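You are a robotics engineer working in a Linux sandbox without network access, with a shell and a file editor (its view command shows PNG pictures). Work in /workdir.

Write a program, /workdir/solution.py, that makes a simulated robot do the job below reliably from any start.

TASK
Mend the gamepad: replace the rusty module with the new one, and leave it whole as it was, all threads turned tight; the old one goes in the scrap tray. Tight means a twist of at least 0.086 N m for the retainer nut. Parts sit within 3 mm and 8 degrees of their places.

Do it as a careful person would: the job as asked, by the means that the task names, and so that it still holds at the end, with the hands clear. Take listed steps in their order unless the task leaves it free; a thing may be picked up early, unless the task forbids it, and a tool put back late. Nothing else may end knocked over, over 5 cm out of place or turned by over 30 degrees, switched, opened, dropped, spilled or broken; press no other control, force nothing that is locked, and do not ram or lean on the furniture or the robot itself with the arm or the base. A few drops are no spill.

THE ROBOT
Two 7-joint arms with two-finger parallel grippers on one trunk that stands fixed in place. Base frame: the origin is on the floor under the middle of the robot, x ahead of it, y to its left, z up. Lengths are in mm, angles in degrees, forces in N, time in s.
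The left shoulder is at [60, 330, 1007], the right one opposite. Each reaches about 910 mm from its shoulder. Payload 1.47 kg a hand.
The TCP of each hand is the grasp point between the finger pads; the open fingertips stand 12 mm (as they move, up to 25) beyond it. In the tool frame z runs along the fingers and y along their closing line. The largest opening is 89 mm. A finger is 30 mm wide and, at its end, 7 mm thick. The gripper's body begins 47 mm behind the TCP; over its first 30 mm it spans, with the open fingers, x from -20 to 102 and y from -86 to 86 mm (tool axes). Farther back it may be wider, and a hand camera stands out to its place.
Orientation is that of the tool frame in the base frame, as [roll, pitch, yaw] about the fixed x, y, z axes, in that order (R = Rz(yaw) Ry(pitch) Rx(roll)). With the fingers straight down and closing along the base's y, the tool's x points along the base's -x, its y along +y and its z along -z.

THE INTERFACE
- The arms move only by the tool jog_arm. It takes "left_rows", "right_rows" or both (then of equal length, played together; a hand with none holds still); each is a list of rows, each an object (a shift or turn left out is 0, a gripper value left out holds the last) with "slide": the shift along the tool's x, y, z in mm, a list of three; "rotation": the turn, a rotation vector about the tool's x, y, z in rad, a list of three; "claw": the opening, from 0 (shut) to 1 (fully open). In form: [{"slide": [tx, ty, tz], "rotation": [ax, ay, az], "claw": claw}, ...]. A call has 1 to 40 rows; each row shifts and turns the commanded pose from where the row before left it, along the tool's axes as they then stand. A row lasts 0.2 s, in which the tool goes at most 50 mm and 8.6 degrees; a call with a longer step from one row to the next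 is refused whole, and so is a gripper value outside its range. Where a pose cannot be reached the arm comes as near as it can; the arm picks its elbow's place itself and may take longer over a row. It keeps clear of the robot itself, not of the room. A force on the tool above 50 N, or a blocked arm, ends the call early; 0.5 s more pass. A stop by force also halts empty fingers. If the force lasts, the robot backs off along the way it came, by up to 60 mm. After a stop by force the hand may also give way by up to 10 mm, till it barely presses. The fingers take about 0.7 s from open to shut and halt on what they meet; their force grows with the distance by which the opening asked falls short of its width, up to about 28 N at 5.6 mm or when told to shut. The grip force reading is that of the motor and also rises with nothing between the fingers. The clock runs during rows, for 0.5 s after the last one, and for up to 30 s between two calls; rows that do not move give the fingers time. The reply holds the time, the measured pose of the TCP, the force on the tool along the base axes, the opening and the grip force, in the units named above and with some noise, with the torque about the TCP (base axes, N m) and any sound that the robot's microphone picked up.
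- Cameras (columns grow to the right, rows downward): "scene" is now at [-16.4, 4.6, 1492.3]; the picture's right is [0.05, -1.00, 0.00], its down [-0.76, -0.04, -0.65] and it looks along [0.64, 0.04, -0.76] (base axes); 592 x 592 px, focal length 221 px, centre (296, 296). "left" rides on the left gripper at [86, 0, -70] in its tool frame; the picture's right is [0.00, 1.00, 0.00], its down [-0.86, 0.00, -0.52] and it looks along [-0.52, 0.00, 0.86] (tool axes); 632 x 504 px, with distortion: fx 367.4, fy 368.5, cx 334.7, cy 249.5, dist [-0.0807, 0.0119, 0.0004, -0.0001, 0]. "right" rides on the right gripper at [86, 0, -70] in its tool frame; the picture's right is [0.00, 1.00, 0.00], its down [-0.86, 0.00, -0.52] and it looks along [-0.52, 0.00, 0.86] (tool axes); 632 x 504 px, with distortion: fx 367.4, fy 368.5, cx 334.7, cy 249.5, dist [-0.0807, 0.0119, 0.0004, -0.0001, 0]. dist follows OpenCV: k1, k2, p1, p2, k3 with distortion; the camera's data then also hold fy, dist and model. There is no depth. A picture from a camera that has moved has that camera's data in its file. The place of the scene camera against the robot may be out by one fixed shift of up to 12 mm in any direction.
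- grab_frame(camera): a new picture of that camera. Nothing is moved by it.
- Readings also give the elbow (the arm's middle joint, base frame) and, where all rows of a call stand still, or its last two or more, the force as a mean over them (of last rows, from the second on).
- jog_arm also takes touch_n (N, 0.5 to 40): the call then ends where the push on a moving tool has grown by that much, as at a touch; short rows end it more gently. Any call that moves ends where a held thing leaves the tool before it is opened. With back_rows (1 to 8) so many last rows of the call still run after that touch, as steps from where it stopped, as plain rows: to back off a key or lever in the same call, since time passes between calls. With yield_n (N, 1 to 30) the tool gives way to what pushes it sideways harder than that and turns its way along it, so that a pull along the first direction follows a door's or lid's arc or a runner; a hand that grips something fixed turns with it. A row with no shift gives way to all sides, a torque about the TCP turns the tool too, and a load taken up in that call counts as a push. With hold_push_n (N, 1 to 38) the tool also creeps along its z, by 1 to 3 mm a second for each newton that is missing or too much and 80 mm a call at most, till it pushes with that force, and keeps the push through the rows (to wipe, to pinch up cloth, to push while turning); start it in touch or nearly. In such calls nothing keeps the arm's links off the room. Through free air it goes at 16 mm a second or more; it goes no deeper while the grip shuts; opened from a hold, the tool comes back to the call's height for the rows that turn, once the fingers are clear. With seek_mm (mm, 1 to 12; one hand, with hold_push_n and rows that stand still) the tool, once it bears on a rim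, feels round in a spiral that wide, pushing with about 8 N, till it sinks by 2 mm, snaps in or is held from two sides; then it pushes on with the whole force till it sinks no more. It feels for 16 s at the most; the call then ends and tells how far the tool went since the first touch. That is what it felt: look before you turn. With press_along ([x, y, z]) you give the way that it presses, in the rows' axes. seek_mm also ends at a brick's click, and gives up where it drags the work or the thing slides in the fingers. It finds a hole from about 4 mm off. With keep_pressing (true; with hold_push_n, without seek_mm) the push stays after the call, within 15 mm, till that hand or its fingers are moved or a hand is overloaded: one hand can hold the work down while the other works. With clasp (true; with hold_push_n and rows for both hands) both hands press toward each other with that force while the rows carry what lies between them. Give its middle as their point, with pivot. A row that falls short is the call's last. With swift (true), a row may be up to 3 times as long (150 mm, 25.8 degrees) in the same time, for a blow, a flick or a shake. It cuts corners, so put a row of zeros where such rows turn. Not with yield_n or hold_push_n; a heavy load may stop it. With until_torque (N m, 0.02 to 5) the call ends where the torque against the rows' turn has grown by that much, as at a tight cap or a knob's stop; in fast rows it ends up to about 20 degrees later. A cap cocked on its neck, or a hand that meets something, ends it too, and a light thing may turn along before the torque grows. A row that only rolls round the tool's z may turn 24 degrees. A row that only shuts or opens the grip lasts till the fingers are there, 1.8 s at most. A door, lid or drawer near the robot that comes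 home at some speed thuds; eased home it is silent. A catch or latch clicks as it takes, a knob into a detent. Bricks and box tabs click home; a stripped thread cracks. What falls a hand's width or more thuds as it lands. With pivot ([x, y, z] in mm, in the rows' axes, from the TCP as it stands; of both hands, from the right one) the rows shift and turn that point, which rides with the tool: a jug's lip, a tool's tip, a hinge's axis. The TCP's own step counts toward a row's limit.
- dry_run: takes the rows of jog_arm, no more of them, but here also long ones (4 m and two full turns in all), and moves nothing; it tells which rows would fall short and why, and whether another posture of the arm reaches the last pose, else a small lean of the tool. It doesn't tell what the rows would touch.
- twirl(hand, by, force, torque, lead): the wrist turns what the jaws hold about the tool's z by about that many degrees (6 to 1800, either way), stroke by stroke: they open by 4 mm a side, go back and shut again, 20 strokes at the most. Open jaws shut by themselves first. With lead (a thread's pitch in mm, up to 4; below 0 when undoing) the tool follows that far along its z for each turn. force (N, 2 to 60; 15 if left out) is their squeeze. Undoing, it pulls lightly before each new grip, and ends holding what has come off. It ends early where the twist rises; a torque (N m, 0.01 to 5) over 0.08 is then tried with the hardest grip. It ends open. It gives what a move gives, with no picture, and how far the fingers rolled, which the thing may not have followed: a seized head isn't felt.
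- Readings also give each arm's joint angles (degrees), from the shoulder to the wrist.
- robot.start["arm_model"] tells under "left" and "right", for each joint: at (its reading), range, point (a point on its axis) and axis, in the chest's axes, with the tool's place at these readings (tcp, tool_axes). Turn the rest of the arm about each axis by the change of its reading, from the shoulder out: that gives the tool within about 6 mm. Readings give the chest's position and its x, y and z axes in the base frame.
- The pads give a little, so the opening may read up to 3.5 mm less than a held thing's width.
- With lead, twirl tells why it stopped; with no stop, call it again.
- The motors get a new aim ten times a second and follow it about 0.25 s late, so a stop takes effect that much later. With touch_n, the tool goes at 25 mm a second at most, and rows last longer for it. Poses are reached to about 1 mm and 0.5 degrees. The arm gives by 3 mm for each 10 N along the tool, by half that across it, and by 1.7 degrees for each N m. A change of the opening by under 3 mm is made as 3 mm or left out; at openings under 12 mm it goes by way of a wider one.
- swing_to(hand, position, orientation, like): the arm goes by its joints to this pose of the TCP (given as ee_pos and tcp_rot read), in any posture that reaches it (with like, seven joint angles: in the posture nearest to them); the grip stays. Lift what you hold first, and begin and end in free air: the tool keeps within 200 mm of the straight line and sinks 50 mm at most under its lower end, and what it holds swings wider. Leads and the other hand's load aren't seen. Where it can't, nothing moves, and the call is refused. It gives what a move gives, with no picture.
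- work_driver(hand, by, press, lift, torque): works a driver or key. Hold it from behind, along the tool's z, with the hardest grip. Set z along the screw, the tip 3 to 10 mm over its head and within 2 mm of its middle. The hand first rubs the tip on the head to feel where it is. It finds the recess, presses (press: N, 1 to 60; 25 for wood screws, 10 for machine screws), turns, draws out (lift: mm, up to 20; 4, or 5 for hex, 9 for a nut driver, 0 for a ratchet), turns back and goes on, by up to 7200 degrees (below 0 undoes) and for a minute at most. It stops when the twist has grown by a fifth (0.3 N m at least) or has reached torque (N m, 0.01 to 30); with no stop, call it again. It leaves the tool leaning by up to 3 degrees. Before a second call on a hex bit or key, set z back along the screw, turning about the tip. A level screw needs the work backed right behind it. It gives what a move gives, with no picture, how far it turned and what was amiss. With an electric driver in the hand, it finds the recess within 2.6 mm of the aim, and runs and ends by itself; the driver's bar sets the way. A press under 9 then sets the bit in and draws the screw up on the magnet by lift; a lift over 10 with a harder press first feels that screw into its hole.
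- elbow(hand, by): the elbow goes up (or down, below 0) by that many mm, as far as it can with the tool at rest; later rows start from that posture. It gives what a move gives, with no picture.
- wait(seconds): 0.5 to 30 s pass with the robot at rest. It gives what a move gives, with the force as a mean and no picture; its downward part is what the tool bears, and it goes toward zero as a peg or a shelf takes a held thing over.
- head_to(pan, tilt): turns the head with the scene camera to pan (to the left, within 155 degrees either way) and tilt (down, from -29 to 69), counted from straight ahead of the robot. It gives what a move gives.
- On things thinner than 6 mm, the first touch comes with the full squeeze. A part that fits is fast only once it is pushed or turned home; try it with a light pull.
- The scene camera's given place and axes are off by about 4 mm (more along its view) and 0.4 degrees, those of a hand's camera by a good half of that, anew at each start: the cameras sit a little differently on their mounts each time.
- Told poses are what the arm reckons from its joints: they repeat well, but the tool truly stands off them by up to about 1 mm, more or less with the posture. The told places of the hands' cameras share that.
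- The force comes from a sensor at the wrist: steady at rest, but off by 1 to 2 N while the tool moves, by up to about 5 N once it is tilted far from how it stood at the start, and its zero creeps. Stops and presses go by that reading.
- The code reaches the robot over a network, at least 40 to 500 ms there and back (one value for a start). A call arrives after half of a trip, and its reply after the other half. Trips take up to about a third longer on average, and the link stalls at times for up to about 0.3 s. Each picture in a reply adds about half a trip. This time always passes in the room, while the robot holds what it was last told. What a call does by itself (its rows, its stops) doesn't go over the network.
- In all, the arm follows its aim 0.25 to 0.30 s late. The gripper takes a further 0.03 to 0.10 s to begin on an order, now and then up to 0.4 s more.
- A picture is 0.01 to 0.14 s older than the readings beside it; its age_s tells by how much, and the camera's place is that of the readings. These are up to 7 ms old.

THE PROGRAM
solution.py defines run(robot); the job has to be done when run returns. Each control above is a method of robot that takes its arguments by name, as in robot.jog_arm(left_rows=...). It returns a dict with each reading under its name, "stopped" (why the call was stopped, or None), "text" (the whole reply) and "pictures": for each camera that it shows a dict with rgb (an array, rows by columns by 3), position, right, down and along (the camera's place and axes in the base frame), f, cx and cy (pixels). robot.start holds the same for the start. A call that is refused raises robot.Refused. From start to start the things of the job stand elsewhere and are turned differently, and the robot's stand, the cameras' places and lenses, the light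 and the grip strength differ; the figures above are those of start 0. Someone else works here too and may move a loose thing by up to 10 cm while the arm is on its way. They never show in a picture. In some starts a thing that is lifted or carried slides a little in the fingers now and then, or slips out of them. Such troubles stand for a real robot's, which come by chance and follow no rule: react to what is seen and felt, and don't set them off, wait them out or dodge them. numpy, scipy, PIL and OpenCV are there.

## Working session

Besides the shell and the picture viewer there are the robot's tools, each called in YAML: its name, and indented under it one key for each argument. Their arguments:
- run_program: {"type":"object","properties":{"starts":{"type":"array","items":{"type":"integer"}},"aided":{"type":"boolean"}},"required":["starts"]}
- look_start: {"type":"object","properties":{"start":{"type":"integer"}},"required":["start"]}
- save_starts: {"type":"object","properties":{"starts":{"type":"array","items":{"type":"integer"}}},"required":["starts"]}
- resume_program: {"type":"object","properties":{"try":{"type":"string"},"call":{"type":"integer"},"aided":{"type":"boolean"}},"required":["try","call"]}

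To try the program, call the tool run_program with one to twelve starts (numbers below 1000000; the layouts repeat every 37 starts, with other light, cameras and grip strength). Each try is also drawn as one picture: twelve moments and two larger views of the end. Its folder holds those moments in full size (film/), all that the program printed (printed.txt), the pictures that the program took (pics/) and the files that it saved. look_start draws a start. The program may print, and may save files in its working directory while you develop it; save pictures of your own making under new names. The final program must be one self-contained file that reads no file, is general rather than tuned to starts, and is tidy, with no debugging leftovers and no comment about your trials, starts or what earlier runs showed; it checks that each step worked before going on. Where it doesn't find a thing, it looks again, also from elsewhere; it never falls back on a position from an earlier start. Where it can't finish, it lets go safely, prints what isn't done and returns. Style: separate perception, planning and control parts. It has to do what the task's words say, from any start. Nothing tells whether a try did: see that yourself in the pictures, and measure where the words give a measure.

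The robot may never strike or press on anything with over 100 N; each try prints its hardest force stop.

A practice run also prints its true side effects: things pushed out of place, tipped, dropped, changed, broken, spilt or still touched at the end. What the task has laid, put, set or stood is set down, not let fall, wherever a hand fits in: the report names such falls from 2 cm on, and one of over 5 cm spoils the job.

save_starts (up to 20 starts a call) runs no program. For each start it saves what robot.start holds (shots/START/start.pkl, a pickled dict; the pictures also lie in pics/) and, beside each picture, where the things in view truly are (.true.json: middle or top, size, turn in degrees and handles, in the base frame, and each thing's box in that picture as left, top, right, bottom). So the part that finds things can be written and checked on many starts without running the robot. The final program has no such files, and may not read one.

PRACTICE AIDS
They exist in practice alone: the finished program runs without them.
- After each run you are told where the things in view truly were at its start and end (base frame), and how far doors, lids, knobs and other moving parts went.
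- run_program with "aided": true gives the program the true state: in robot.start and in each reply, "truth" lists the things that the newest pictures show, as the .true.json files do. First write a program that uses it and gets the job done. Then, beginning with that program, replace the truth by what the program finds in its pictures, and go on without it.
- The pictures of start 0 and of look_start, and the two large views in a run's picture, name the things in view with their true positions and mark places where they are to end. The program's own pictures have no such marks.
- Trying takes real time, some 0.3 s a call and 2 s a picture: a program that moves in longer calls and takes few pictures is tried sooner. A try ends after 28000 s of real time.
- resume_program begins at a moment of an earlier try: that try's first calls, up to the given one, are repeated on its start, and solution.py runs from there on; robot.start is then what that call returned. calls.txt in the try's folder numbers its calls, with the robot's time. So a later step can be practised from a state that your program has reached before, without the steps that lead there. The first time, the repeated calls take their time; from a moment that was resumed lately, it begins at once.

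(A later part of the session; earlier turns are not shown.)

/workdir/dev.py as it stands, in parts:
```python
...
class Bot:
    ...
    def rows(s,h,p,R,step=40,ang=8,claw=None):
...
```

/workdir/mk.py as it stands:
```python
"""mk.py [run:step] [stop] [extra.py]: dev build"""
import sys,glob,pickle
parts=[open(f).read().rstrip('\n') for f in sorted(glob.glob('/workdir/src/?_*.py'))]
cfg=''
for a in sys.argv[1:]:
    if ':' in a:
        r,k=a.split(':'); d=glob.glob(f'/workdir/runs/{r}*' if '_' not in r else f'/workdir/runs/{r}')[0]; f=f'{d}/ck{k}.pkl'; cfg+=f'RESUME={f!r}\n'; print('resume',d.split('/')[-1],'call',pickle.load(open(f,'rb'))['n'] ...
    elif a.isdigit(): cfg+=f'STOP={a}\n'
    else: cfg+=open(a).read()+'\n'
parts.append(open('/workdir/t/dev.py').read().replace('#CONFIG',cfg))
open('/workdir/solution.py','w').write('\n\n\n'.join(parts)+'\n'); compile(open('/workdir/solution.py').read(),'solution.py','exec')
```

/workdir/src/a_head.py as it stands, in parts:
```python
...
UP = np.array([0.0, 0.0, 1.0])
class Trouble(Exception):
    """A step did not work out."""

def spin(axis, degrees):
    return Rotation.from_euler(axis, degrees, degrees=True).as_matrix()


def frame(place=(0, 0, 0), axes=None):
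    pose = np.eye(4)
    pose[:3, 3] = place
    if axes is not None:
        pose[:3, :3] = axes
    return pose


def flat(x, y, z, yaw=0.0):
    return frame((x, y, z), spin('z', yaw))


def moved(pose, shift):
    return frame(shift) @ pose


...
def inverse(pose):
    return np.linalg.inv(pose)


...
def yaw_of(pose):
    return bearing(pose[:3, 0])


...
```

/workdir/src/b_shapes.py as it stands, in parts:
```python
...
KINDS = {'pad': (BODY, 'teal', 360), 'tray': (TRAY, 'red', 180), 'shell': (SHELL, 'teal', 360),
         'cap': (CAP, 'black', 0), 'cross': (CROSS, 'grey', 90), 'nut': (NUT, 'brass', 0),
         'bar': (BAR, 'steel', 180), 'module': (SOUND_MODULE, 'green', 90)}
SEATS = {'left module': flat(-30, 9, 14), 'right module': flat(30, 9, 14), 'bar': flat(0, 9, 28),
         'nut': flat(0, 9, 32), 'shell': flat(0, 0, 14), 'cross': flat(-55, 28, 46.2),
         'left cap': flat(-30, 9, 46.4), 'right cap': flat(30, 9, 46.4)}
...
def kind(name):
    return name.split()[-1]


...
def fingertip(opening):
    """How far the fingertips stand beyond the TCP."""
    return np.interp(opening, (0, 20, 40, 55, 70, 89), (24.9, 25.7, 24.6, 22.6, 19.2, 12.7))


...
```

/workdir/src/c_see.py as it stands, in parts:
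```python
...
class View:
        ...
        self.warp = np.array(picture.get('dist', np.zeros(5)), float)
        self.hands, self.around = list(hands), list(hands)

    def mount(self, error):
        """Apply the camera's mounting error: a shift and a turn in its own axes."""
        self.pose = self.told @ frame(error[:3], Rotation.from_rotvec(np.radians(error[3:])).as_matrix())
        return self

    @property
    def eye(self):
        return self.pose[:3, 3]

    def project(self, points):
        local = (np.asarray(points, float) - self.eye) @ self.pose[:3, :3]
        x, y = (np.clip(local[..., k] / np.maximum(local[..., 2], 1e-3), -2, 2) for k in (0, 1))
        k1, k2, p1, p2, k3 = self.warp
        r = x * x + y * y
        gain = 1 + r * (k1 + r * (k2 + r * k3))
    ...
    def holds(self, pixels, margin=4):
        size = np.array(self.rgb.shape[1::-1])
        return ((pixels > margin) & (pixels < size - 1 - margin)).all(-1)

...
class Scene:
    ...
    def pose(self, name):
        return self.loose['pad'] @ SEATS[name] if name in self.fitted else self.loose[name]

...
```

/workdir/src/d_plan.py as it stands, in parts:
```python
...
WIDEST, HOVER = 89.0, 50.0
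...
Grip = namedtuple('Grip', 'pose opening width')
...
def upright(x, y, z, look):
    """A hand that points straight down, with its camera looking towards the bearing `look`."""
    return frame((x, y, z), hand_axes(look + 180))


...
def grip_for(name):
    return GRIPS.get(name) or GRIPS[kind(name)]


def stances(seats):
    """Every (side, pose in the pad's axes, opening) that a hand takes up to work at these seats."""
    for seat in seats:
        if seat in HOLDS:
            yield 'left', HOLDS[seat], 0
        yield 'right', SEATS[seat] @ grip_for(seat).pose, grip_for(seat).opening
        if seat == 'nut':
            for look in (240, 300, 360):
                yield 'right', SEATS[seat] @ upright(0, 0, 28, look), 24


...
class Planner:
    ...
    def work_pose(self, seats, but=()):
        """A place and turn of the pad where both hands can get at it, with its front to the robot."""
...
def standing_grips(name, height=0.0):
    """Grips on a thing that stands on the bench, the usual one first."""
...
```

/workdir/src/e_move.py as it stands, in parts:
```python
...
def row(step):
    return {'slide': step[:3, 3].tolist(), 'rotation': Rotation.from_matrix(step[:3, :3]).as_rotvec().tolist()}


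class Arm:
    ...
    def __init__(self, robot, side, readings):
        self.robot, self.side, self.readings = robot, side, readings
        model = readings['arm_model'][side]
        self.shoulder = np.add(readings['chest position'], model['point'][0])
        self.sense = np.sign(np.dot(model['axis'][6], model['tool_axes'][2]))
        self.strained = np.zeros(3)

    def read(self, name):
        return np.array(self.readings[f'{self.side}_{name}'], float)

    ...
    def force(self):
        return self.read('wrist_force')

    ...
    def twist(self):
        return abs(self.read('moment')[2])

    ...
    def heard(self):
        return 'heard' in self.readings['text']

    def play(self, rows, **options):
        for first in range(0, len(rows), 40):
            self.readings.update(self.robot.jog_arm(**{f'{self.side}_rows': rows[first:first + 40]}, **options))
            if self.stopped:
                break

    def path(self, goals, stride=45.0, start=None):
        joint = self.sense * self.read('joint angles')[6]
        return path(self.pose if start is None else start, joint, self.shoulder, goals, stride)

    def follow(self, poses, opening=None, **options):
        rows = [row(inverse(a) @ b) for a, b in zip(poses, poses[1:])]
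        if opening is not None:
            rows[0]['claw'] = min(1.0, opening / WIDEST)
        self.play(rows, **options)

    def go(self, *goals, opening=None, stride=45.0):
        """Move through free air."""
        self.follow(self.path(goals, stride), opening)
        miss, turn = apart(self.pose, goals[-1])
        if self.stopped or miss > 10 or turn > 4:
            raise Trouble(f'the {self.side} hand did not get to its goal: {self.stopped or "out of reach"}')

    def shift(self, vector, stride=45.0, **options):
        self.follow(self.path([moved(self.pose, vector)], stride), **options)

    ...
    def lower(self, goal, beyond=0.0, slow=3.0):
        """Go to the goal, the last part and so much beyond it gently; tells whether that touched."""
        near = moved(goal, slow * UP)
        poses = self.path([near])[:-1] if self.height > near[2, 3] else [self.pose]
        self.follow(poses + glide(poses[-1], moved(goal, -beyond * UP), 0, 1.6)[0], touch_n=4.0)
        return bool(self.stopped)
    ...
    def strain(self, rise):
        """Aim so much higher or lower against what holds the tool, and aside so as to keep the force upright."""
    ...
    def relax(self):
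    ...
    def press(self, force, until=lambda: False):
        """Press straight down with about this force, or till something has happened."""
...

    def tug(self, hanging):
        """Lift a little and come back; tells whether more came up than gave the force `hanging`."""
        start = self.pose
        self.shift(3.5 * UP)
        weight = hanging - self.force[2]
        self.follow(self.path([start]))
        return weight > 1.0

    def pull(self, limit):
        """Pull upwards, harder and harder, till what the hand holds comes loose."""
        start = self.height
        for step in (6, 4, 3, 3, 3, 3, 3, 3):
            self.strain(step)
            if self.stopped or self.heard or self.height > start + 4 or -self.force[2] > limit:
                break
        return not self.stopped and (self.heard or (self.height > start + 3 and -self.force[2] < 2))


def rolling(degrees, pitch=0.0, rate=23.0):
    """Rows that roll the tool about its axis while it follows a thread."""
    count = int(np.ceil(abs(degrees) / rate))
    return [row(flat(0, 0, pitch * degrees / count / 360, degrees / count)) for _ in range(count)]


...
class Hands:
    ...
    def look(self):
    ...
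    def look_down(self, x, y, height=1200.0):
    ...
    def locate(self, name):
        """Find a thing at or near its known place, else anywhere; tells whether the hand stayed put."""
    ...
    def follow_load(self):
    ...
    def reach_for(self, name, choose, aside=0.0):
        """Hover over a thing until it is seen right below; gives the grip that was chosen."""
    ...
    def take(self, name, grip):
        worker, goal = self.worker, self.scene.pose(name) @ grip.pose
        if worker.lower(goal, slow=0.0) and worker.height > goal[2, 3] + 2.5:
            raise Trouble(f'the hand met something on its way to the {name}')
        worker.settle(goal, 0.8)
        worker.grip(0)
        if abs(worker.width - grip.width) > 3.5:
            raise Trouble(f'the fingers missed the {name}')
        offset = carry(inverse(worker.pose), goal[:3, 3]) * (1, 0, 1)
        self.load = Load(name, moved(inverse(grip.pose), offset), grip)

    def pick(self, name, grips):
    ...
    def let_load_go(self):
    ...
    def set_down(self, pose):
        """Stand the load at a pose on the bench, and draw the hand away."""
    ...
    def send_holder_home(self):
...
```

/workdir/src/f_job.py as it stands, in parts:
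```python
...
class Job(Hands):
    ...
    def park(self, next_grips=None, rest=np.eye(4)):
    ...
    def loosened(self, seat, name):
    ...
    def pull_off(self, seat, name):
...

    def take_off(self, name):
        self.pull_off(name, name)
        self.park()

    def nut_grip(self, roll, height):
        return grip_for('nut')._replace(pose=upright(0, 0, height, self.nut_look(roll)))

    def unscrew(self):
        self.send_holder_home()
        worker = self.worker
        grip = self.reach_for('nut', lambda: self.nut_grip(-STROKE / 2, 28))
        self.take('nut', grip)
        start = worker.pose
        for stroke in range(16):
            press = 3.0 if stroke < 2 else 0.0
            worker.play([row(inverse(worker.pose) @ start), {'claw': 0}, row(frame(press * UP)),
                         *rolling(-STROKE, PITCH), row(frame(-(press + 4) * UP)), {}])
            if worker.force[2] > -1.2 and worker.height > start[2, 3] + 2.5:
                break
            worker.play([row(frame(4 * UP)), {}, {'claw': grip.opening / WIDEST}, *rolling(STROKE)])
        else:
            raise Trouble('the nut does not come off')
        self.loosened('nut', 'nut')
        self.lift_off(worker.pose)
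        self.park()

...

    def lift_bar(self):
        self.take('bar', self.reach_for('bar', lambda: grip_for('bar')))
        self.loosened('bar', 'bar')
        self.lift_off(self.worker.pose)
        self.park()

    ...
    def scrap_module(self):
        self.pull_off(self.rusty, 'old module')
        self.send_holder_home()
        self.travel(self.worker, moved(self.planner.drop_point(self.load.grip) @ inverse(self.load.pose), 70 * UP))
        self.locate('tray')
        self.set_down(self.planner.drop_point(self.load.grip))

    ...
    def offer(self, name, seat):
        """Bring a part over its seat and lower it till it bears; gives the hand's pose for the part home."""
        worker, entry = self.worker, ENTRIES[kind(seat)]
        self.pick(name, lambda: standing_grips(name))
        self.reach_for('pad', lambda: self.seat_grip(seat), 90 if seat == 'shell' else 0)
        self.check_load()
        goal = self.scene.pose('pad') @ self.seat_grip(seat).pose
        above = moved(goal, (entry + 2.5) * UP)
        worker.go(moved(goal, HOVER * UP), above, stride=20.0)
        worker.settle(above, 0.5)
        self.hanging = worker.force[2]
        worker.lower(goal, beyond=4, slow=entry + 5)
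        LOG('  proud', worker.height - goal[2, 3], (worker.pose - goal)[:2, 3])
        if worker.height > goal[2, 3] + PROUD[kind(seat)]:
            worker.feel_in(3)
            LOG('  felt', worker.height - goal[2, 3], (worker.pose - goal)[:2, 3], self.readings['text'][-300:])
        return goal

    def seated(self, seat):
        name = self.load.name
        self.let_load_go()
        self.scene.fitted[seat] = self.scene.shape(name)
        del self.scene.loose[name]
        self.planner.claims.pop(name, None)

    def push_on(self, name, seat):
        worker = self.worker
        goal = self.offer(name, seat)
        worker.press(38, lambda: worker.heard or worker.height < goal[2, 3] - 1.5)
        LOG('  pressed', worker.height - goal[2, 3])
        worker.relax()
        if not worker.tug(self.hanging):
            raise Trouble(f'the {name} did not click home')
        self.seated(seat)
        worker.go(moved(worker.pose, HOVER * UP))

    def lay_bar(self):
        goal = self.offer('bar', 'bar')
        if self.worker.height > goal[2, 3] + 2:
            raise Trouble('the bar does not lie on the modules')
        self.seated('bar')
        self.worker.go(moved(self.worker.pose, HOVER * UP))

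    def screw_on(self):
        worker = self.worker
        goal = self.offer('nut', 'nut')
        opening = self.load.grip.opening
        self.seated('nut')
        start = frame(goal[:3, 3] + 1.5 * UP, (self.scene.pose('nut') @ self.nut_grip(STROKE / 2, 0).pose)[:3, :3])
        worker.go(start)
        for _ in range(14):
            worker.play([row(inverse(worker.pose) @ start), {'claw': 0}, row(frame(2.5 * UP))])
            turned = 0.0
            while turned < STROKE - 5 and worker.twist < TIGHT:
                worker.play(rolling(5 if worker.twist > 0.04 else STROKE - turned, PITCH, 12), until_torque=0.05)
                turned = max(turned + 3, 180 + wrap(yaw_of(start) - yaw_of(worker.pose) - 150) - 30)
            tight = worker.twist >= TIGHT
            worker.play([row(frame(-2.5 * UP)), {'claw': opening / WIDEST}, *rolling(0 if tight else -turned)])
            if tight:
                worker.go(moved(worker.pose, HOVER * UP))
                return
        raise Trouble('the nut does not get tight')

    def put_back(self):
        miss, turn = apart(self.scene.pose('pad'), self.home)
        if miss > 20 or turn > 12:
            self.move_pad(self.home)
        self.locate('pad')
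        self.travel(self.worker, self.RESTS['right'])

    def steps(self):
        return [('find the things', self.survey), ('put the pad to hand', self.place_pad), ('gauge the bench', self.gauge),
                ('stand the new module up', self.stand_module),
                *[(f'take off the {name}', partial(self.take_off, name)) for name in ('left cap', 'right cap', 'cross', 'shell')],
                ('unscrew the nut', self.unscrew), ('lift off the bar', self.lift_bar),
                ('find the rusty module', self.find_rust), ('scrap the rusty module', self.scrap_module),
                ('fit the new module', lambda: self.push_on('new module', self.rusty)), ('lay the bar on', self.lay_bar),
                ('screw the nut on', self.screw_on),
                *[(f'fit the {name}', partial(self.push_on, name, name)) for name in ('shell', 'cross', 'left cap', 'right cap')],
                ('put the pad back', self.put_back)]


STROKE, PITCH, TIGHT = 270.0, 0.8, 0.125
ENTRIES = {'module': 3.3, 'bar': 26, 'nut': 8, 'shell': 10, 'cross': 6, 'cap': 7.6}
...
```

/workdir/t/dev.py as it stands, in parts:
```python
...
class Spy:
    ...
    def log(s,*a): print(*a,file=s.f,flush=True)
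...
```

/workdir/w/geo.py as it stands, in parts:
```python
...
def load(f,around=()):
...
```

View /workdir/v/a.png

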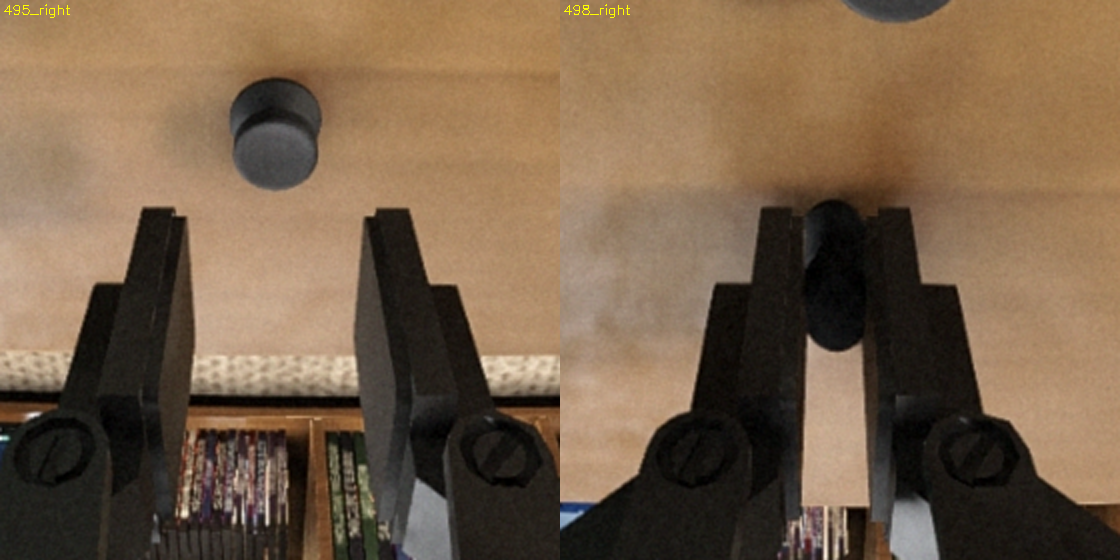

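```bash
cd /workdir && cat > t/ed.py <<'EOF'
def sub(f,a,b,n=1):
    f='/workdir/'+f
    s=open(f).read(); assert s.count(a)>=1,(f,a); open(f,'w').write(s.replace(a,b) if n==0 else s.replace(a,b,n))
def between(f,a,b,new):
    f='/workdir/'+f
    s=open(f).read(); i=s.index(a); j=s.index(b,i+1) if b else len(s); open(f,'w').write(s[:i]+new+s[j:])
B,C,D,E,F='src/b_shapes.py','src/c_see.py','src/d_plan.py','src/e_move.py','src/f_job.py'
EOF
PYTHONPATH=t python3 - <<'EOF'
from ed import *
sub(E,"        self.strained = np.zeros(3)\n\n    def read","        self.strained, self.sounds = np.zeros(3), ''\n\n    def read")
between(E,"    @property\n    def heard(self):","    def path(self",'''    def play(self, rows, **options):
        for first in range(0, len(rows), 40):
            self.readings.update(self.robot.jog_arm(**{f'{self.side}_rows': rows[first:first + 40]}, **options))
            self.sounds += ''.join(line for line in self.readings['text'].splitlines() if line.startswith('heard'))
            if 'left the tool' in (self.stopped or ''):
                raise Slip('the load slipped out of the fingers')
            if self.stopped:
                break

''')
sub(E,"return abs(self.read('moment')[2])","return self.read('moment')[2]")
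between(E,"    def pull(self, limit):","def rolling(",'''    def pull(self, limit):
        """Pull upwards, harder and harder, till what the hand holds comes loose."""
        start, self.sounds = self.height, ''
        for step in (6, 4, 3, 3, 3, 3, 3, 3, 3, 3):
            self.strain(step)
            if self.stopped or 'pop' in self.sounds or self.height > start + 4 or -self.force[2] > limit:
                break
        return not self.stopped and self.height > start + 3 and ('pop' in self.sounds or -self.force[2] < 2)


''')
sub('src/a_head.py','''def spin(''','''class Slip(Trouble):
    """The hand has lost what it held."""


def spin(''')
sub(E,"""        worker.grip(0)
        if abs(""","""        worker.grip(grip.width - 2.5 if kind(name) == 'cap' and name in self.scene.loose else 0)
        if abs(""")
between(F,"    def push_on(self, name, seat):","    def lay_bar(self):",'''    def push_on(self, name, seat):
        worker = self.worker
        if seat not in self.scene.fitted:
            self.offer(name, seat)
            self.seated(seat)
        thumb = self.reach_for(seat, lambda: thumb_for(seat))
        goal = self.scene.pose(seat) @ thumb.pose
        worker.lower(goal, beyond=4, slow=8)
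        LOG('  thumb', worker.height - goal[2, 3])
        worker.press(44, lambda: 'snap' in worker.sounds)
        LOG('  pressed', worker.height - goal[2, 3])
        home = 'snap' in worker.sounds and worker.height < goal[2, 3] + 1.5
        worker.relax()
        worker.go(moved(goal, HOVER * UP))
        if not home:
            self.take(seat, self.reach_for(seat, lambda: grip_for(seat)))
            if not worker.tug():
                self.loosened(seat, name)
                raise Trouble(f'the {name} did not click home')
            self.let_load_go()
            worker.go(moved(worker.pose, HOVER * UP))

''')
between(E,"    def tug(self, hanging):","    def pull(",'''    def tug(self):
        """Lift a little and come back; tells whether the pad came up with what the hand holds."""
        start = self.pose
        self.shift(4 * UP)
        weight = -self.force[2]
        self.follow(self.path([start]))
        return weight > 2.0

''')
sub(F,"        self.hanging = worker.force[2]\n","        worker.sounds = ''\n")
sub(F,"LOG('  felt', worker.height - goal[2, 3], (worker.pose - goal)[:2, 3], self.readings['text'][-300:])","LOG('  felt', worker.height - goal[2, 3], (worker.pose - goal)[:2, 3])")
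sub(F,"""        self.planner.claims.pop(name, None)
""","""        self.planner.claims.pop(name, None)
        self.worker.go(moved(self.worker.pose, HOVER * UP))
""")
sub(F,"""        self.seated('bar')
        self.worker.go(moved(self.worker.pose, HOVER * UP))
""","""        self.seated('bar')
""")
between(F,"    def screw_on(self):","    def put_back(self):",'''    def screw_on(self):
        """Turn the nut down in short steps, bearing on it so that the pad does not turn along."""
        worker, most = self.worker, 0.0
        if 'nut' not in self.scene.fitted:
            self.offer('nut', 'nut')
            self.seated('nut')
        grip = self.reach_for('nut', lambda: self.nut_grip(STROKE / 2, 29))
        start = self.scene.pose('nut') @ grip.pose
        if worker.lower(start):
            raise Trouble('the hand met something on its way to the nut')
        for _ in range(14):
            slack_twist, turned = worker.twist, 0.0
            worker.play([row(inverse(worker.pose) @ start), {'claw': 0}, row(frame(3 * UP))])
            while turned < STROKE - 5 and most < TIGHT:
                step = min(STROKE - turned, max(5.0, (1.35 * TIGHT - most) / TWIST_RATE))
                worker.play(rolling(step, PITCH, 10))
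                turned, most = turned + step, max(most, worker.twist - slack_twist)
            worker.play([row(frame(-3 * UP)), {'claw': grip.opening / WIDEST}, *rolling(-turned * (most < TIGHT))])
            if most >= TIGHT:
                return worker.go(moved(worker.pose, HOVER * UP))
        raise Trouble('the nut does not get tight')

''')
sub(F,"STROKE, PITCH, TIGHT = 270.0, 0.8, 0.125","STROKE, PITCH, TIGHT, TWIST_RATE = 270.0, 0.8, 0.13, 0.006")
sub(D,'''def stances(seats):''','''def thumb_for(seat):
    """The shut hand on top of a part, to press it home."""
    if seat == 'shell':
        return Grip(upright(0, 9, 32 + fingertip(0), 180), 0, 0)
    top = KINDS[kind(seat)][0].corners[:, 2].max()
    return Grip(frame((top + fingertip(0)) * UP, grip_for(seat).pose[:3, :3]), 0, 0)


def stances(seats):''')
EOF
cat > lg.sh <<'EOF'
#!/bin/bash
# lg.sh run [from-step] [to-step]
f=$(ls -d /workdir/runs/$1* | head -1)/log.txt
awk -v k="${2:--1}" -v e="${3:-99}" '/^=====/{on=($2>=k && $2<=e)} on' $f | sed -E 's/STOP stopped in row ([0-9]+) \([a-z]+ hand\): the force on the tool changed.*/TOUCH/; s/stopped in row [0-9]+ \([a-z]+ hand\): //; s/^([0-9]+) [a-z_>]*>([a-z_]+>[a-z_]+) /\1 \2 /; s/ t [0-9.]+ / /; s/, / /g; s/([0-9]\.[0-9]{2})[0-9]+/\1/g' | grep -v -e 'PIC$' -e '>settle' -e '^  *File' -e '^  *[~^]' | cut -c1-${W:-150}
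EOF
python3 mk.py 027:14
```

```text
resume 027_start0 call 249
```

resume_program:
  try: "027_start0"
  call: 249
  aided: true

```text
start 0: the program ran to its end; ended at 846 s after 217 calls; force stops 0; side effects: none; picture: runs/033_start0/film.png
truly, at the start (base frame, mm): gamepad body middle [634.0, -49.0, 766.0], turned -58.0 degrees; module middle [783.0, -92.0, 750.0], turned -171.0 degrees; top shell middle [634.0, -49.0, 770.0], turned -58.0 degrees; direction cross middle [629.0, 13.0, 791.0], turned -58.0 degrees; thumb cap middle [626.0, -19.0, 795.0], turned -58.0 degrees; thumb cap middle [658.0, -70.0, 795.0], turned -58.0 degrees; scrap tray top [503.0, 95.0, 744.0], turned -124.0 degrees; scrap tray middle [503.0, 95.0, 751.0], turned -124.0 degrees; leaflet middle [727.0, 197.0, 873.0], turned -45.0 degrees
truly, at the end (base frame, mm): gamepad body middle [634.0, -48.0, 766.0], turned -58.0 degrees; top shell middle [634.0, -48.0, 770.0], turned -58.0 degrees; rusty module middle [506.0, 92.0, 764.0], turned 146.0 degrees; scrap tray top [503.0, 95.0, 744.0], turned -124.0 degrees
done to step 20
```

```bash
cd /workdir && ./lg.sh 033 14 14 | grep screw_on | awk '{printf "%s/%s/%s ", $(NF-4), $(NF-2), $NF} END{print ""}'; ./lg.sh 033 14 14 | grep -v screw_on;  ./lg.sh 033 15 | grep -v 'travel>go'
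```

```text
0.1]/0.0/24.1 4.9]/-0.01/15.5 5.1]/0.01/15.5 4.7]/0.01/15.5 4.8]/0.01/15.5 4.9]/0.01/15.5 4.6]/0.02/15.5 5.2]/0.01/15.5 4.6]/0.01/15.5 4.8]/0.01/15.5 5.0]/0.01/15.5 4.3]/0.01/15.5 -0.3]/0.0/24.1 4.8]/0.0/15.5 5.2]/0.01/15.5 4.7]/0.0/15.5 4.4]/0.02/15.5 4.3]/0.01/15.5 4.8]/0.02/15.5 4.8]/0.02/15.5 4.3]/0.01/15.5 5.2]/0.01/15.5 4.6]/0.01/15.5 3.0]/0.01/15.5 3.1]/0.01/15.5 0.1]/0.0/24.1 4.9]/0.0/15.5 5.0]/0.01/15.5 4.9]/0.01/15.5 4.9]/0.01/15.5 4.7]/0.01/15.5 5.2]/0.01/15.5 5.1]/0.0/15.5 3.3]/0.02/15.5 3.7]/0.01/15.5 3.8]/0.01/15.5 3.4]/0.01/15.5 3.7]/0.01/15.5 0.1]/0.0/24.1 3.3]/-0.01/15.5 3.4]/0.01/15.5 3.2]/0.01/15.5 2.5]/0.01/15.5 3.1]/0.01/15.5 2.9]/0.01/15.5 4.3]/0.01/15.5 4.2]/0.0/15.5 4.2]/0.01/15.5 4.5]/0.01/15.5 5.3]/0.0/15.5 5.0]/0.01/15.5 0.3]/-0.01/24.1 4.7]/-0.01/15.5 4.6]/0.01/15.5 4.2]/0.01/15.5 4.6]/0.01/15.5 4.4]/0.0/15.5 4.5]/0.01/15.5 4.6]/0.01/15.5 3.1]/0.01/15.5 3.3]/0.01/15.5 2.6]/0.01/15.5 2.8]/0.01/15.5 3.1]/0.01/15.5 0.7]/0.0/24.1 5.6]/0.01/15.5 4.4]/0.02/15.5 4.3]/0.01/15.5 4.3]/0.01/15.5 4.2]/0.01/15.5 4.6]/0.01/15.5 4.3]/0.02/15.5 2.8]/0.01/15.5 3.4]/0.01/15.5 2.7]/0.01/15.5 3.0]/0.01/15.5 3.3]/0.01/15.5 0.1]/-0.01/24.1 6.6]/-0.01/15.9 6.8]/0.0/15.5 5.9]/0.01/15.5 6.0]/0.01/15.5 4.2]/0.0/15.5 4.8]/0.01/15.5 4.5]/0.01/15.5 4.6]/0.01/15.5 5.2]/0.0/15.5 4.5]/0.01/15.5 3.8]/0.01/15.5 3.9]/0.01/15.5 0.0]/-0.02/24.1 4.8]/-0.01/15.5 4.3]/0.0/15.5 4.5]/0.01/15.5 3.2]/0.01/15.5 3.0]/0.0/15.5 3.6]/0.0/15.5 4.3]/0.0/15.5 3.6]/0.01/15.5 4.1]/0.02/15.5 2.7]/0.02/15.5 3.2]/0.01/15.5 4.1]/0.03/15.5 0.0]/-0.02/24.1 4.8]/0.01/16.3 4.8]/0.06/16.3 2.8]/0.18/16.3 0.3]/0.0/24.1 0.3]/-0.01/24.1 
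===== 14 screw the nut on call 249
      TRUE new place module [632.0 -94.0 774.0] -94.0 tilt 0
250 travel>go R [556.7 -87.9 818.2] F [0.1 0.3 0.0] Mz 0.0 w 23.7  q [7 28 21 108 -14 47 -140]
    see nut [556.4 -88.2 739.9] 174.9 share 0.94 [0.8 0.  0. ]
      TRUE new place thumb cap [640.0 -197.0 748.0] -95.0 tilt 0
252 take>lower R [555.6 -88.7 767.0] F [0.0 0.1 0.1] Mz -0.01 w 23.7  
255 take>grip R [556.8 -88.7 767.4] F [0.0 0.3 -0.1] Mz 0.0 w 16.6  
      TRUE load nut off(tool) [ 0.1 -0.2  0.3] tilt 0 yaw -89.0 at [556.0 -89.0 757.0]
256 pick>shift R [556.5 -88.8 779.8] F [0.2 0.3 0.1] Mz -0.01 w 16.6  
257 travel>go R [635.4 -63.3 849.8] F [-0.1 0.1 0.0] Mz -0.01 w 16.6  q [44 42 -27 81 20 62 107]
    see pad [625.6 -62.9 739.9] -94.2 share 0.91 [-0.2 -0.1  0. ]
    see nut [635.1 -63.7 822.3] -94.0 share 1.0 [-0.2 -0.1  0. ]
259 offer>go R [633.7 -63.2 809.2] F [0.1 0.5 -0.2] Mz -0.01 w 16.6  
262 offer>lower R [634.3 -62.9 804.3] F [0.1 0.1 0.2] Mz 0.0 w 16.6 TOUCH
  proud 4.90 [-0.46  0.16]
263 let_load_go>grip R [634.5 -63.0 804.2] F [-0.1 0.3 -0.1] Mz -0.01 w 24.1  
264 seated>go R [634.4 -63.1 854.1] F [-0.2 0.1 0.1] Mz 0.0 w 24.1  
265 travel>go R [634.3 -63.0 851.4] F [0.1 0.5 -0.2] Mz -0.01 w 24.1  q [12 40 18 82 -13 60 -127]
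    see pad [625.2 -62.7 739.9] -94.2 share 0.77 [-0.3  0.2  0. ]
===== 15 fit the shell call 375
    see shell [ 760.4 -171.4  739.9] -114.4 share 0.89 [-0.3  0.5  0. ]
378 take>lower R [775.7 -180.4 772.2] F [0.0 0.2 0.3] Mz -0.01 w 71.8  
379 take>grip R [775.7 -180.5 772.5] F [0.0 0.4 0.2] Mz -0.01 w 58.1  
      TRUE load shell off(tool) [-0.8 -0.8 -0. ] tilt 0 yaw -114.0 at [760.0 -172.0 768.0]
380 pick>shift R [775.9 -180.6 784.2] F [0.1 0.3 -0.8] Mz -0.01 w 58.1  
    see pad [626.3 -62.5 739.9] -92.6 share 0.74 [1.  0.2 0. ]
    see shell [714.7 -69.  804.1] -94.2 share 0.76 [0.5 0.4 0. ]
383 offer>go R [643.6 -65.7 798.6] F [-0.1 0.2 -0.5] Mz -0.02 w 58.1  
384 offer>lower R [644.6 -65.9 787.7] F [0.2 0.3 0.8] Mz 0.01 w 58.1 TOUCH
  proud 1.19 [ 0.94 -0.03]
385 let_load_go>grip R [644.4 -66.0 787.4] F [0.1 0.2 -0.1] Mz 0.0 w 72.2  
386 seated>go R [643.7 -66.3 838.0] F [0.2 0.2 0.4] Mz 0.0 w 72.2  
    see pad [627.  -63.2 739.9] -92.5 share 0.8 [ 0.7 -0.7  0. ]
389 push_on>lower R [636.4 -63.5 812.4] F [-0.3 0.6 0.7] Mz -0.01 w 0.0 TOUCH
  thumb 1.60
390 strain>shift R [636.5 -63.3 812.1] F [-3.1 -0.8 8.7] Mz 0.02 w 0.0  
391 strain>shift R [636.5 -63.1 811.5] F [-5.9 -1.6 16.8] Mz 0.0 w 0.0  
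392 strain>shift R [636.4 -63.0 811.3] F [-5.6 -1.7 22.5] Mz 0.02 w 0.0  
393 strain>shift R [635.9 -63.1 810.4] F [-8.0 -3.1 29.7] Mz 0.03 w 0.0  heard: snap 
  pressed -0.39
394 relax>shift R [636.1 -63.3 811.5] F [0.0 0.3 -0.3] Mz -0.01 w 0.0  
395 push_on>go R [636.2 -63.4 861.3] F [-0.2 0.3 -0.1] Mz -0.02 w 0.0  
===== 16 fit the cross call 395
    see cross [ 665.  -254.9  739.9] -95.0 share 0.9 [-0.3  0.3  0. ]
398 take>lower R [665.5 -255.5 767.7] F [-0.2 0.4 0.2] Mz -0.01 w 31.8  
399 take>grip R [665.5 -255.5 767.9] F [-0.2 0.2 0.1] Mz -0.01 w 21.8  
      TRUE load cross off(tool) [-0.8  0.3 -0.5] tilt 0 yaw -95.0 at [665.0 -256.0 757.0]
400 pick>shift R [665.4 -255.2 779.5] F [-0.2 0.5 -0.1] Mz -0.02 w 21.8  
    see pad [626.8 -62.8 739.9] -92.7 share 0.68 [-0.2  0.4  0. ]
    see cross [656.4  -8.8 836.8] -92.3 share 0.59 [0.3 0.2 0. ]
403 offer>go R [657.2 -9.5 822.8] F [-0.3 0.0 -0.5] Mz -0.01 w 21.8  
404 offer>lower R [657.4 -9.1 815.6] F [0.0 0.7 0.8] Mz -0.01 w 21.8 TOUCH
  proud 1.50 [0.33 0.20]
405 let_load_go>grip R [657.4 -9.1 815.5] F [0.3 0.3 0.1] Mz -0.01 w 31.8  
406 seated>go R [657.2 -10.0 865.7] F [-0.4 0.7 -0.1] Mz -0.01 w 31.8  
    see pad [626.8 -62.5 739.9] -92.7 share 0.7 [-0.   0.2  0. ]
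409 push_on>lower R [658.5 -8.4 822.4] F [-0.1 0.8 0.5] Mz -0.02 w 0.0 TOUCH
  thumb 1.40
410 strain>shift R [658.6 -8.3 822.1] F [-3.6 -1.0 8.1] Mz -0.01 w 0.0  
411 strain>shift R [658.0 -8.6 821.3] F [-5.1 -1.7 14.0] Mz -0.01 w 0.0  heard: snap 
  pressed 0.30
412 relax>shift R [658.4 -9.5 822.1] F [-0.1 0.5 0.3] Mz -0.02 w 0.0  
413 push_on>go R [656.6 -8.8 871.9] F [0.0 0.4 0.1] Mz -0.01 w 0.0  
===== 17 fit the left cap call 413
    see left cap [ 640.6 -196.2  739.9] -94.6 share 1.0 [-0.7 -0.2  0. ]
416 take>lower R [640.8 -196.2 770.9] F [0.2 0.3 -0.2] Mz -0.01 w 30.0  
417 take>grip R [640.9 -196.3 771.0] F [0.1 0.6 0.1] Mz -0.01 w 17.0  
      TRUE load left cap off(tool) [-1.  -0.2 -0.9] tilt 0 yaw -95.0 at [640.0 -197.0 761.0]
418 pick>shift R [640.8 -196.3 783.0] F [-0.2 0.5 -0.3] Mz -0.02 w 17.0  
    see pad [626.8 -63.1 739.9] -92.7 share 0.82 [ 0.  -0.5  0. ]
    see left cap [636.2 -33.4 836.3] -92.8 share 0.85 [ 0.3 -0.5  0. ]
421 offer>go R [637.6 -32.8 827.0] F [0.0 0.5 -0.2] Mz -0.01 w 18.5  
425 offer>lower R [637.4 -32.9 818.6] F [-0.1 0.5 0.5] Mz -0.01 w 18.9 TOUCH
  proud 1.19 [ 0.40 -0.04]
      TRUE new place thumb cap [688.0 -159.0 748.0] -94.0 tilt 0
426 let_load_go>grip R [637.4 -32.9 818.6] F [0.1 0.7 0.1] Mz -0.01 w 30.0  
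427 seated>go R [637.2 -32.9 868.9] F [0.0 0.5 0.1] Mz -0.02 w 30.0  
    see pad [626.9 -62.8 739.9] -92.6 share 0.92 [0.1 0.2 0. ]
430 push_on>lower R [638.3 -33.6 829.5] F [-0.3 0.4 0.4] Mz -0.02 w 0.0 TOUCH
  thumb 1.90
431 strain>shift R [638.7 -33.4 829.3] F [-2.0 -1.2 7.9] Mz -0.01 w 0.0  
432 strain>shift R [638.9 -33.4 829.2] F [-4.5 -3.0 15.9] Mz -0.01 w 0.0  
433 strain>shift R [638.6 -33.7 828.2] F [-4.3 -2.9 21.8] Mz -0.01 w 0.0  heard: snap 
  pressed 0.60
434 relax>shift R [637.4 -33.6 829.1] F [-0.1 0.5 -0.3] Mz -0.02 w 0.0  
435 push_on>go R [637.8 -32.8 878.0] F [-0.4 0.3 -0.2] Mz -0.01 w 0.0  
===== 18 fit the right cap call 435
    see right cap [ 687.9 -159.   739.9] -94.4 share 1.0 [-0.1  0.1  0. ]
438 take>lower R [688.5 -158.8 772.3] F [-0.1 0.1 0.0] Mz -0.01 w 30.0  
440 take>grip R [687.5 -159.3 771.3] F [0.4 0.6 0.3] Mz -0.02 w 17.0  
      TRUE load right cap off(tool) [-0.5 -0.1 -0.6] tilt 0 yaw -94.0 at [687.0 -159.0 760.0]
441 pick>shift R [687.2 -159.4 782.6] F [-0.2 0.2 -0.1] Mz -0.03 w 17.0  
    see pad [627.3 -63.  739.9] -92.6 share 0.91 [ 0.4 -0.2  0. ]
    see right cap [634.7 -93.3 837.2] -92.4 share 0.8 [ 0.3 -0.3  0. ]
444 offer>go R [634.9 -93.5 827.2] F [0.0 0.4 -0.1] Mz -0.02 w 18.5  
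445 offer>lower R [635.0 -93.3 819.0] F [-0.3 0.4 0.4] Mz -0.02 w 18.9 TOUCH
  proud 1.29 [ 0.30 -0.20 ]
      TRUE new place thumb cap [635.0 -93.0 796.0] -92.0 tilt 0
446 let_load_go>grip R [635.0 -93.3 818.9] F [-0.1 0.5 -0.1] Mz -0.01 w 30.0  
447 seated>go R [634.8 -93.4 869.3] F [-0.1 0.3 0.0] Mz -0.02 w 30.0  
    see pad [627.2 -63.1 739.9] -92.5 share 0.88 [-0.1 -0.2  0. ]
450 push_on>lower R [635.6 -93.0 829.4] F [-0.2 0.1 0.4] Mz -0.01 w 0.0 TOUCH
  thumb 1.80
451 strain>shift R [636.0 -92.8 829.2] F [-2.7 -1.1 8.2] Mz -0.01 w 0.0  
452 strain>shift R [636.1 -92.8 829.1] F [-5.5 -1.4 16.4] Mz -0.02 w 0.0  heard: pop 
453 strain>shift R [635.9 -92.8 828.9] F [-5.6 -1.9 23.7] Mz -0.02 w 0.0  heard: snap 
  pressed 1.30
454 relax>shift R [635.4 -92.9 829.4] F [0.1 0.5 -0.1] Mz -0.02 w 0.0  
455 push_on>go R [634.8 -94.0 878.3] F [-0.1 0.5 0.1] Mz -0.02 w 0.0  
===== 19 put the pad back call 455
    see pad [626.9 -62.6 739.9] -92.7 share 0.9 [-0.2  0.5  0. ]
458 take>lower R [644.4 -65.3 786.0] F [0.4 0.1 0.3] Mz 0.03 w 72.2  
459 take>grip R [644.7 -65.5 786.4] F [0.0 0.1 0.2] Mz 0.0 w 58.5  
      TRUE load pad off(tool) [-1.2 -1.5  0.8] tilt 0 yaw -92.0 at [627.0 -63.0 778.0]
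460 pick>shift R [644.6 -65.3 798.3] F [-0.1 0.4 -3.5] Mz -0.03 w 58.5  
462 set_down>lower R [650.1 -39.8 786.1] F [0.6 0.2 -1.6] Mz -0.03 w 58.5 TOUCH
      TRUE new place thumb cap [658.0 -69.0 796.0] -58.0 tilt 0
463 let_load_go>grip R [650.1 -39.8 786.3] F [0.0 0.4 0.0] Mz 0.0 w 72.2  
464 set_down>go R [649.7 -39.8 836.5] F [0.0 0.5 -0.2] Mz 0.01 w 72.2  
    see pad [633.8 -47.6 740. ] -58.1 share 0.9 [ 0.  -0.2  0. ]
mount [-0.27  0.58 -1.63 -0.14 -0.05  0.08] top 739.9
===== 20 end call 466
```

```bash
cd /workdir && PYTHONPATH=t python3 - <<'EOF'
from ed import *
between(F,"    def push_on(self, name, seat):","    def lay_bar(self):",'''    def press_home(self, seat):
        """Press on a part in its seat with the shut hand; tells whether it lies as low as it should."""
        worker = self.worker
        goal = self.scene.pose(seat) @ self.reach_for(seat, lambda: thumb_for(seat)).pose
        worker.lower(goal, beyond=4, slow=8)
        LOG('  thumb', worker.height - goal[2, 3])
        worker.press(42)
        LOG('  pressed', worker.height - goal[2, 3])
        proud = worker.height - goal[2, 3]
        worker.relax()
        worker.go(moved(goal, HOVER * UP))
        return proud < 1.5

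    def push_on(self, name, seat):
        worker = self.worker
        if seat not in self.scene.fitted:
            self.offer(name, seat)
            self.seated(seat)
        if not (self.press_home(seat) and worker.sounds.count('snap') > worker.sounds.count('pop')):
            self.take(seat, self.reach_for(seat, lambda: grip_for(seat)))
            if not worker.tug():
                self.loosened(seat, name)
                raise Trouble(f'the {name} did not click home')
            self.let_load_go()
            worker.go(moved(worker.pose, HOVER * UP))

    def fit_module(self):
        self.push_on('new module', self.rusty)
        if not self.press_home('left module' if self.rusty == 'right module' else 'right module'):
            raise Trouble('the sound module stands proud')

''')
sub(F,"goal = self.scene.pose(seat) @ self.reach_for(seat, lambda: thumb_for(seat)).pose\n","thumb = self.reach_for(seat, lambda: thumb_for(seat))\n        goal = self.scene.pose(seat) @ thumb.pose\n")
sub(F,"lambda: self.push_on('new module', self.rusty))","self.fit_module)")
sub(F,"step = min(STROKE - turned, max(5.0, (1.35 * TIGHT - most) / TWIST_RATE))","step = min(STROKE - turned, 27.0 if most < 0.045 else (1.2 * TIGHT - most) / TWIST_RATE + 1)")
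sub(F,"0.13, 0.006","0.13, 0.007")
sub(F,'''    def take_off(self, name):
        self.pull_off(name, name)
        self.park()
''','''    def take_off(self, name):
        if name in self.scene.fitted:
            self.pull_off(name, name)
            self.park()
''')
sub(F,"""    def unscrew(self):
        self.send_holder_home()
""","""    def unscrew(self):
        if 'nut' not in self.scene.fitted:
            return
        self.send_holder_home()
""")
sub(F,"""    def lift_bar(self):
""","""    def lift_bar(self):
        if 'bar' not in self.scene.fitted:
            return
""")
sub(F,"""        self.pull_off(self.rusty, 'old module')
        self.send_holder_home()
""","""        if self.rusty in self.scene.fitted:
            self.pull_off(self.rusty, 'old module')
        else:
            self.pick('old module', lambda: standing_grips('old module'))
        self.send_holder_home()
""")
sub(F,"""    def steps(self):""",'''    def recover(self):
        """After a mishap: free both hands, and stand whatever was being carried on the bench."""
        worker, scene, name = self.worker, self.scene, self.load and self.load.name
        worker.relax()
        self.follow_load()
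        if name not in scene.loose or self.slipped or worker.width < 5:
            self.load = None
            worker.grip(worker.width + 10)
        worker.shift(HOVER * UP, 10.0)
        self.send_holder_home()
        if self.load and name == 'pad':
            self.set_down(self.planner.work_pose(SEATS))
        elif self.load:
            self.park()
        elif name in scene.loose:
            x, y = scene.loose[name][:2, 3]
            scene.loose[name] = flat(x, y, scene.top, yaw_of(scene.loose[name]))
            self.look_down(x, y, 1000)
            self.locate(name)

    def persist(self, step):
        """Do a step, beginning it again after a mishap."""
        for attempt in range(4):
            try:
                if attempt:
                    self.recover()
                return step()
            except Trouble as trouble:
                print(f'Mishap: {trouble}.')
                LOG('MISHAP', trouble); self.look()
                self.slipped = isinstance(trouble, Slip)
        raise Trouble('it went wrong four times')

    def steps(self):''')
EOF
python3 mk.py
```

```text
(no output)
```

run_program:
  starts: [2,3,5,7]
  aided: true

```text
start 2: the program ran to its end; ended at 458 s after 230 calls; force stops 0; side effects: gp shell is still touched; gp thumb2 is still touched; picture: runs/034_start2/film.png
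truly, at the start (base frame, mm): gamepad body middle [590.0, -236.0, 766.0], turned -76.0 degrees; module middle [657.0, -79.0, 750.0], turned 68.0 degrees; top shell middle [590.0, -236.0, 770.0], turned -76.0 degrees; direction cross middle [605.0, -176.0, 791.0], turned -76.0 degrees; thumb cap middle [592.0, -204.0, 795.0], turned -76.0 degrees; thumb cap middle [606.0, -263.0, 795.0], turned -76.0 degrees; scrap tray top [503.0, -31.0, 744.0], turned -85.0 degrees; scrap tray middle [503.0, -31.0, 751.0], turned -85.0 degrees; leaflet middle [692.0, 91.0, 873.0], turned -45.0 degrees
truly, at the end (base frame, mm): gamepad body middle [622.0, -222.0, 771.0], turned -110.0 degrees; module middle [617.0, -341.0, 760.0], turned -70.0 degrees; top shell middle [622.0, -221.0, 775.0], turned -110.0 degrees; direction cross middle [667.0, -178.0, 795.0], turned -110.0 degrees; thumb cap middle [675.0, -388.0, 748.0], turned -112.0 degrees; thumb cap middle [620.0, -251.0, 802.0], turned -109.0 degrees; rusty module middle [641.0, -196.0, 778.0], turned -110.0 degrees; scrap tray top [503.0, -31.0, 744.0], turned -85.0 degrees; scrap tray middle [503.0, -31.0, 751.0], turned -85.0 degrees; leaflet middle [692.0, 91.0, 873.0], turned -45.0 degrees; leaflet middle [1001.0, -215.0, 873.0], turned 135.0 degrees
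Mishap: the left cap did not come loose.
Mishap: the left cap did not come loose.
Mishap: the right cap did not come loose.
Mishap: the right cap did not come loose.
Mishap: the right cap did not come loose.
Mishap: the right cap did not come loose.
FAILED step 5 take off the right cap Trouble('it went wrong four times')

start 3: the program ran to its end; ended at 363 s after 183 calls; force stops 1, the hardest at 56 N; side effects: gp body is still touched; gp nut is still touched; picture: runs/034_start3/film.png
truly, at the start (base frame, mm): gamepad body middle [522.0, 7.0, 766.0], turned -59.0 degrees; module middle [839.0, -87.0, 750.0], turned -156.0 degrees; top shell middle [522.0, 7.0, 770.0], turned -59.0 degrees; direction cross middle [517.0, 68.0, 791.0], turned -59.0 degrees; thumb cap middle [514.0, 37.0, 795.0], turned -59.0 degrees; thumb cap middle [545.0, -14.0, 795.0], turned -59.0 degrees; scrap tray top [633.0, 81.0, 744.0], turned -51.0 degrees; scrap tray middle [633.0, 81.0, 751.0], turned -51.0 degrees; leaflet middle [763.0, 233.0, 873.0], turned -45.0 degrees
truly, at the end (base frame, mm): gamepad body middle [516.0, 70.0, 766.0], turned -168.0 degrees; retainer bar middle [519.0, 61.0, 770.0], turned -170.0 degrees; module middle [557.0, -53.0, 760.0], turned -57.0 degrees; module middle [489.0, 55.0, 774.0], turned -168.0 degrees; retainer nut middle [459.0, 44.0, 763.0], turned -163.0 degrees; top shell middle [735.0, -64.0, 756.0], turned 161.0 degrees; direction cross middle [676.0, -160.0, 745.0], turned -59.0 degrees; thumb cap middle [580.0, -101.0, 748.0], turned -21.0 degrees; thumb cap middle [628.0, -136.0, 748.0], turned -59.0 degrees; scrap tray top [652.0, 101.0, 744.0], turned -61.0 degrees; scrap tray middle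 [652.0, 101.0, 751.0], turned -61.0 degrees; leaflet middle [763.0, 233.0, 873.0], turned -45.0 degrees
Mishap: the right cap did not come loose.
Mishap: the nut did not come to rest on the bench.
Mishap: the nut did not come to rest on the bench.
Mishap: the nut did not come to rest on the bench.
Mishap: the nut did not come to rest on the bench.
FAILED step 8 unscrew the nut Trouble('it went wrong four times')

start 5: the program ran to its end; ended at 83 s after 51 calls; force stops 0; side effects: none; picture: runs/034_start5/film.png
truly, at the start (base frame, mm): gamepad body middle [637.0, -144.0, 766.0], turned -70.0 degrees; module middle [492.0, 103.0, 750.0], turned 108.0 degrees; top shell middle [637.0, -144.0, 770.0], turned -70.0 degrees; direction cross middle [644.0, -83.0, 791.0], turned -70.0 degrees; thumb cap middle [635.0, -113.0, 795.0], turned -70.0 degrees; thumb cap middle [656.0, -169.0, 795.0], turned -70.0 degrees; scrap tray top [424.0, 19.0, 744.0], turned -34.0 degrees; scrap tray middle [424.0, 19.0, 751.0], turned -34.0 degrees; leaflet middle [692.0, 162.0, 873.0], turned -45.0 degrees
truly, at the end (base frame, mm): gamepad body middle [580.0, -114.0, 766.0], turned -102.0 degrees; module middle [492.0, 103.0, 750.0], turned 108.0 degrees; top shell middle [580.0, -114.0, 770.0], turned -102.0 degrees; direction cross middle [619.0, -66.0, 791.0], turned -102.0 degrees; thumb cap middle [595.0, -86.0, 795.0], turned -102.0 degrees; thumb cap middle [583.0, -145.0, 795.0], turned -102.0 degrees; scrap tray top [424.0, 19.0, 744.0], turned -34.0 degrees; leaflet middle [692.0, 162.0, 873.0], turned -45.0 degrees; scrap tray middle [424.0, 19.0, 751.0], turned -34.0 degrees
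Mishap: the right hand did not get to its goal: out of reach.
Mishap: the right hand did not get to its goal: out of reach.
Mishap: the right hand did not get to its goal: out of reach.
Mishap: the right hand did not get to its goal: out of reach.
FAILED step 3 stand the new module up Trouble('it went wrong four times')

start 7: the program ran to its end; ended at 312 s after 154 calls; force stops 0; side effects: gp shell is still touched; gp thumb1 is still touched; picture: runs/034_start7/film.png
truly, at the start (base frame, mm): gamepad body middle [664.0, -160.0, 766.0], turned -99.0 degrees; module middle [738.0, -16.0, 750.0], turned 170.0 degrees; top shell middle [664.0, -160.0, 770.0], turned -99.0 degrees; direction cross middle [700.0, -110.0, 791.0], turned -99.0 degrees; thumb cap middle [678.0, -132.0, 795.0], turned -99.0 degrees; thumb cap middle [668.0, -191.0, 795.0], turned -99.0 degrees; scrap tray top [579.0, -1.0, 744.0], turned -76.0 degrees; scrap tray middle [579.0, -1.0, 751.0], turned -76.0 degrees; leaflet middle [763.0, 162.0, 873.0], turned -45.0 degrees
truly, at the end (base frame, mm): gamepad body middle [683.0, -179.0, 771.0], turned -102.0 degrees; module middle [533.0, -101.0, 760.0], turned -69.0 degrees; top shell middle [683.0, -179.0, 775.0], turned -102.0 degrees; direction cross middle [721.0, -132.0, 799.0], turned -102.0 degrees; thumb cap middle [697.0, -153.0, 801.0], turned -104.0 degrees; thumb cap middle [685.0, -211.0, 799.0], turned -102.0 degrees; scrap tray top [579.0, -1.0, 744.0], turned -76.0 degrees; scrap tray middle [579.0, -1.0, 751.0], turned -76.0 degrees; leaflet middle [763.0, 162.0, 873.0], turned -45.0 degrees; leaflet middle [1072.0, -144.0, 873.0], turned 135.0 degrees
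Mishap: the left cap did not come loose.
Mishap: the left cap did not come loose.
Mishap: the left cap did not come loose.
Mishap: the left cap did not come loose.
FAILED step 4 take off the left cap Trouble('it went wrong four times')
```

```bash
cd /workdir; ls runs | tail -4
```

```text
034_start2
034_start3
034_start5
034_start7
```

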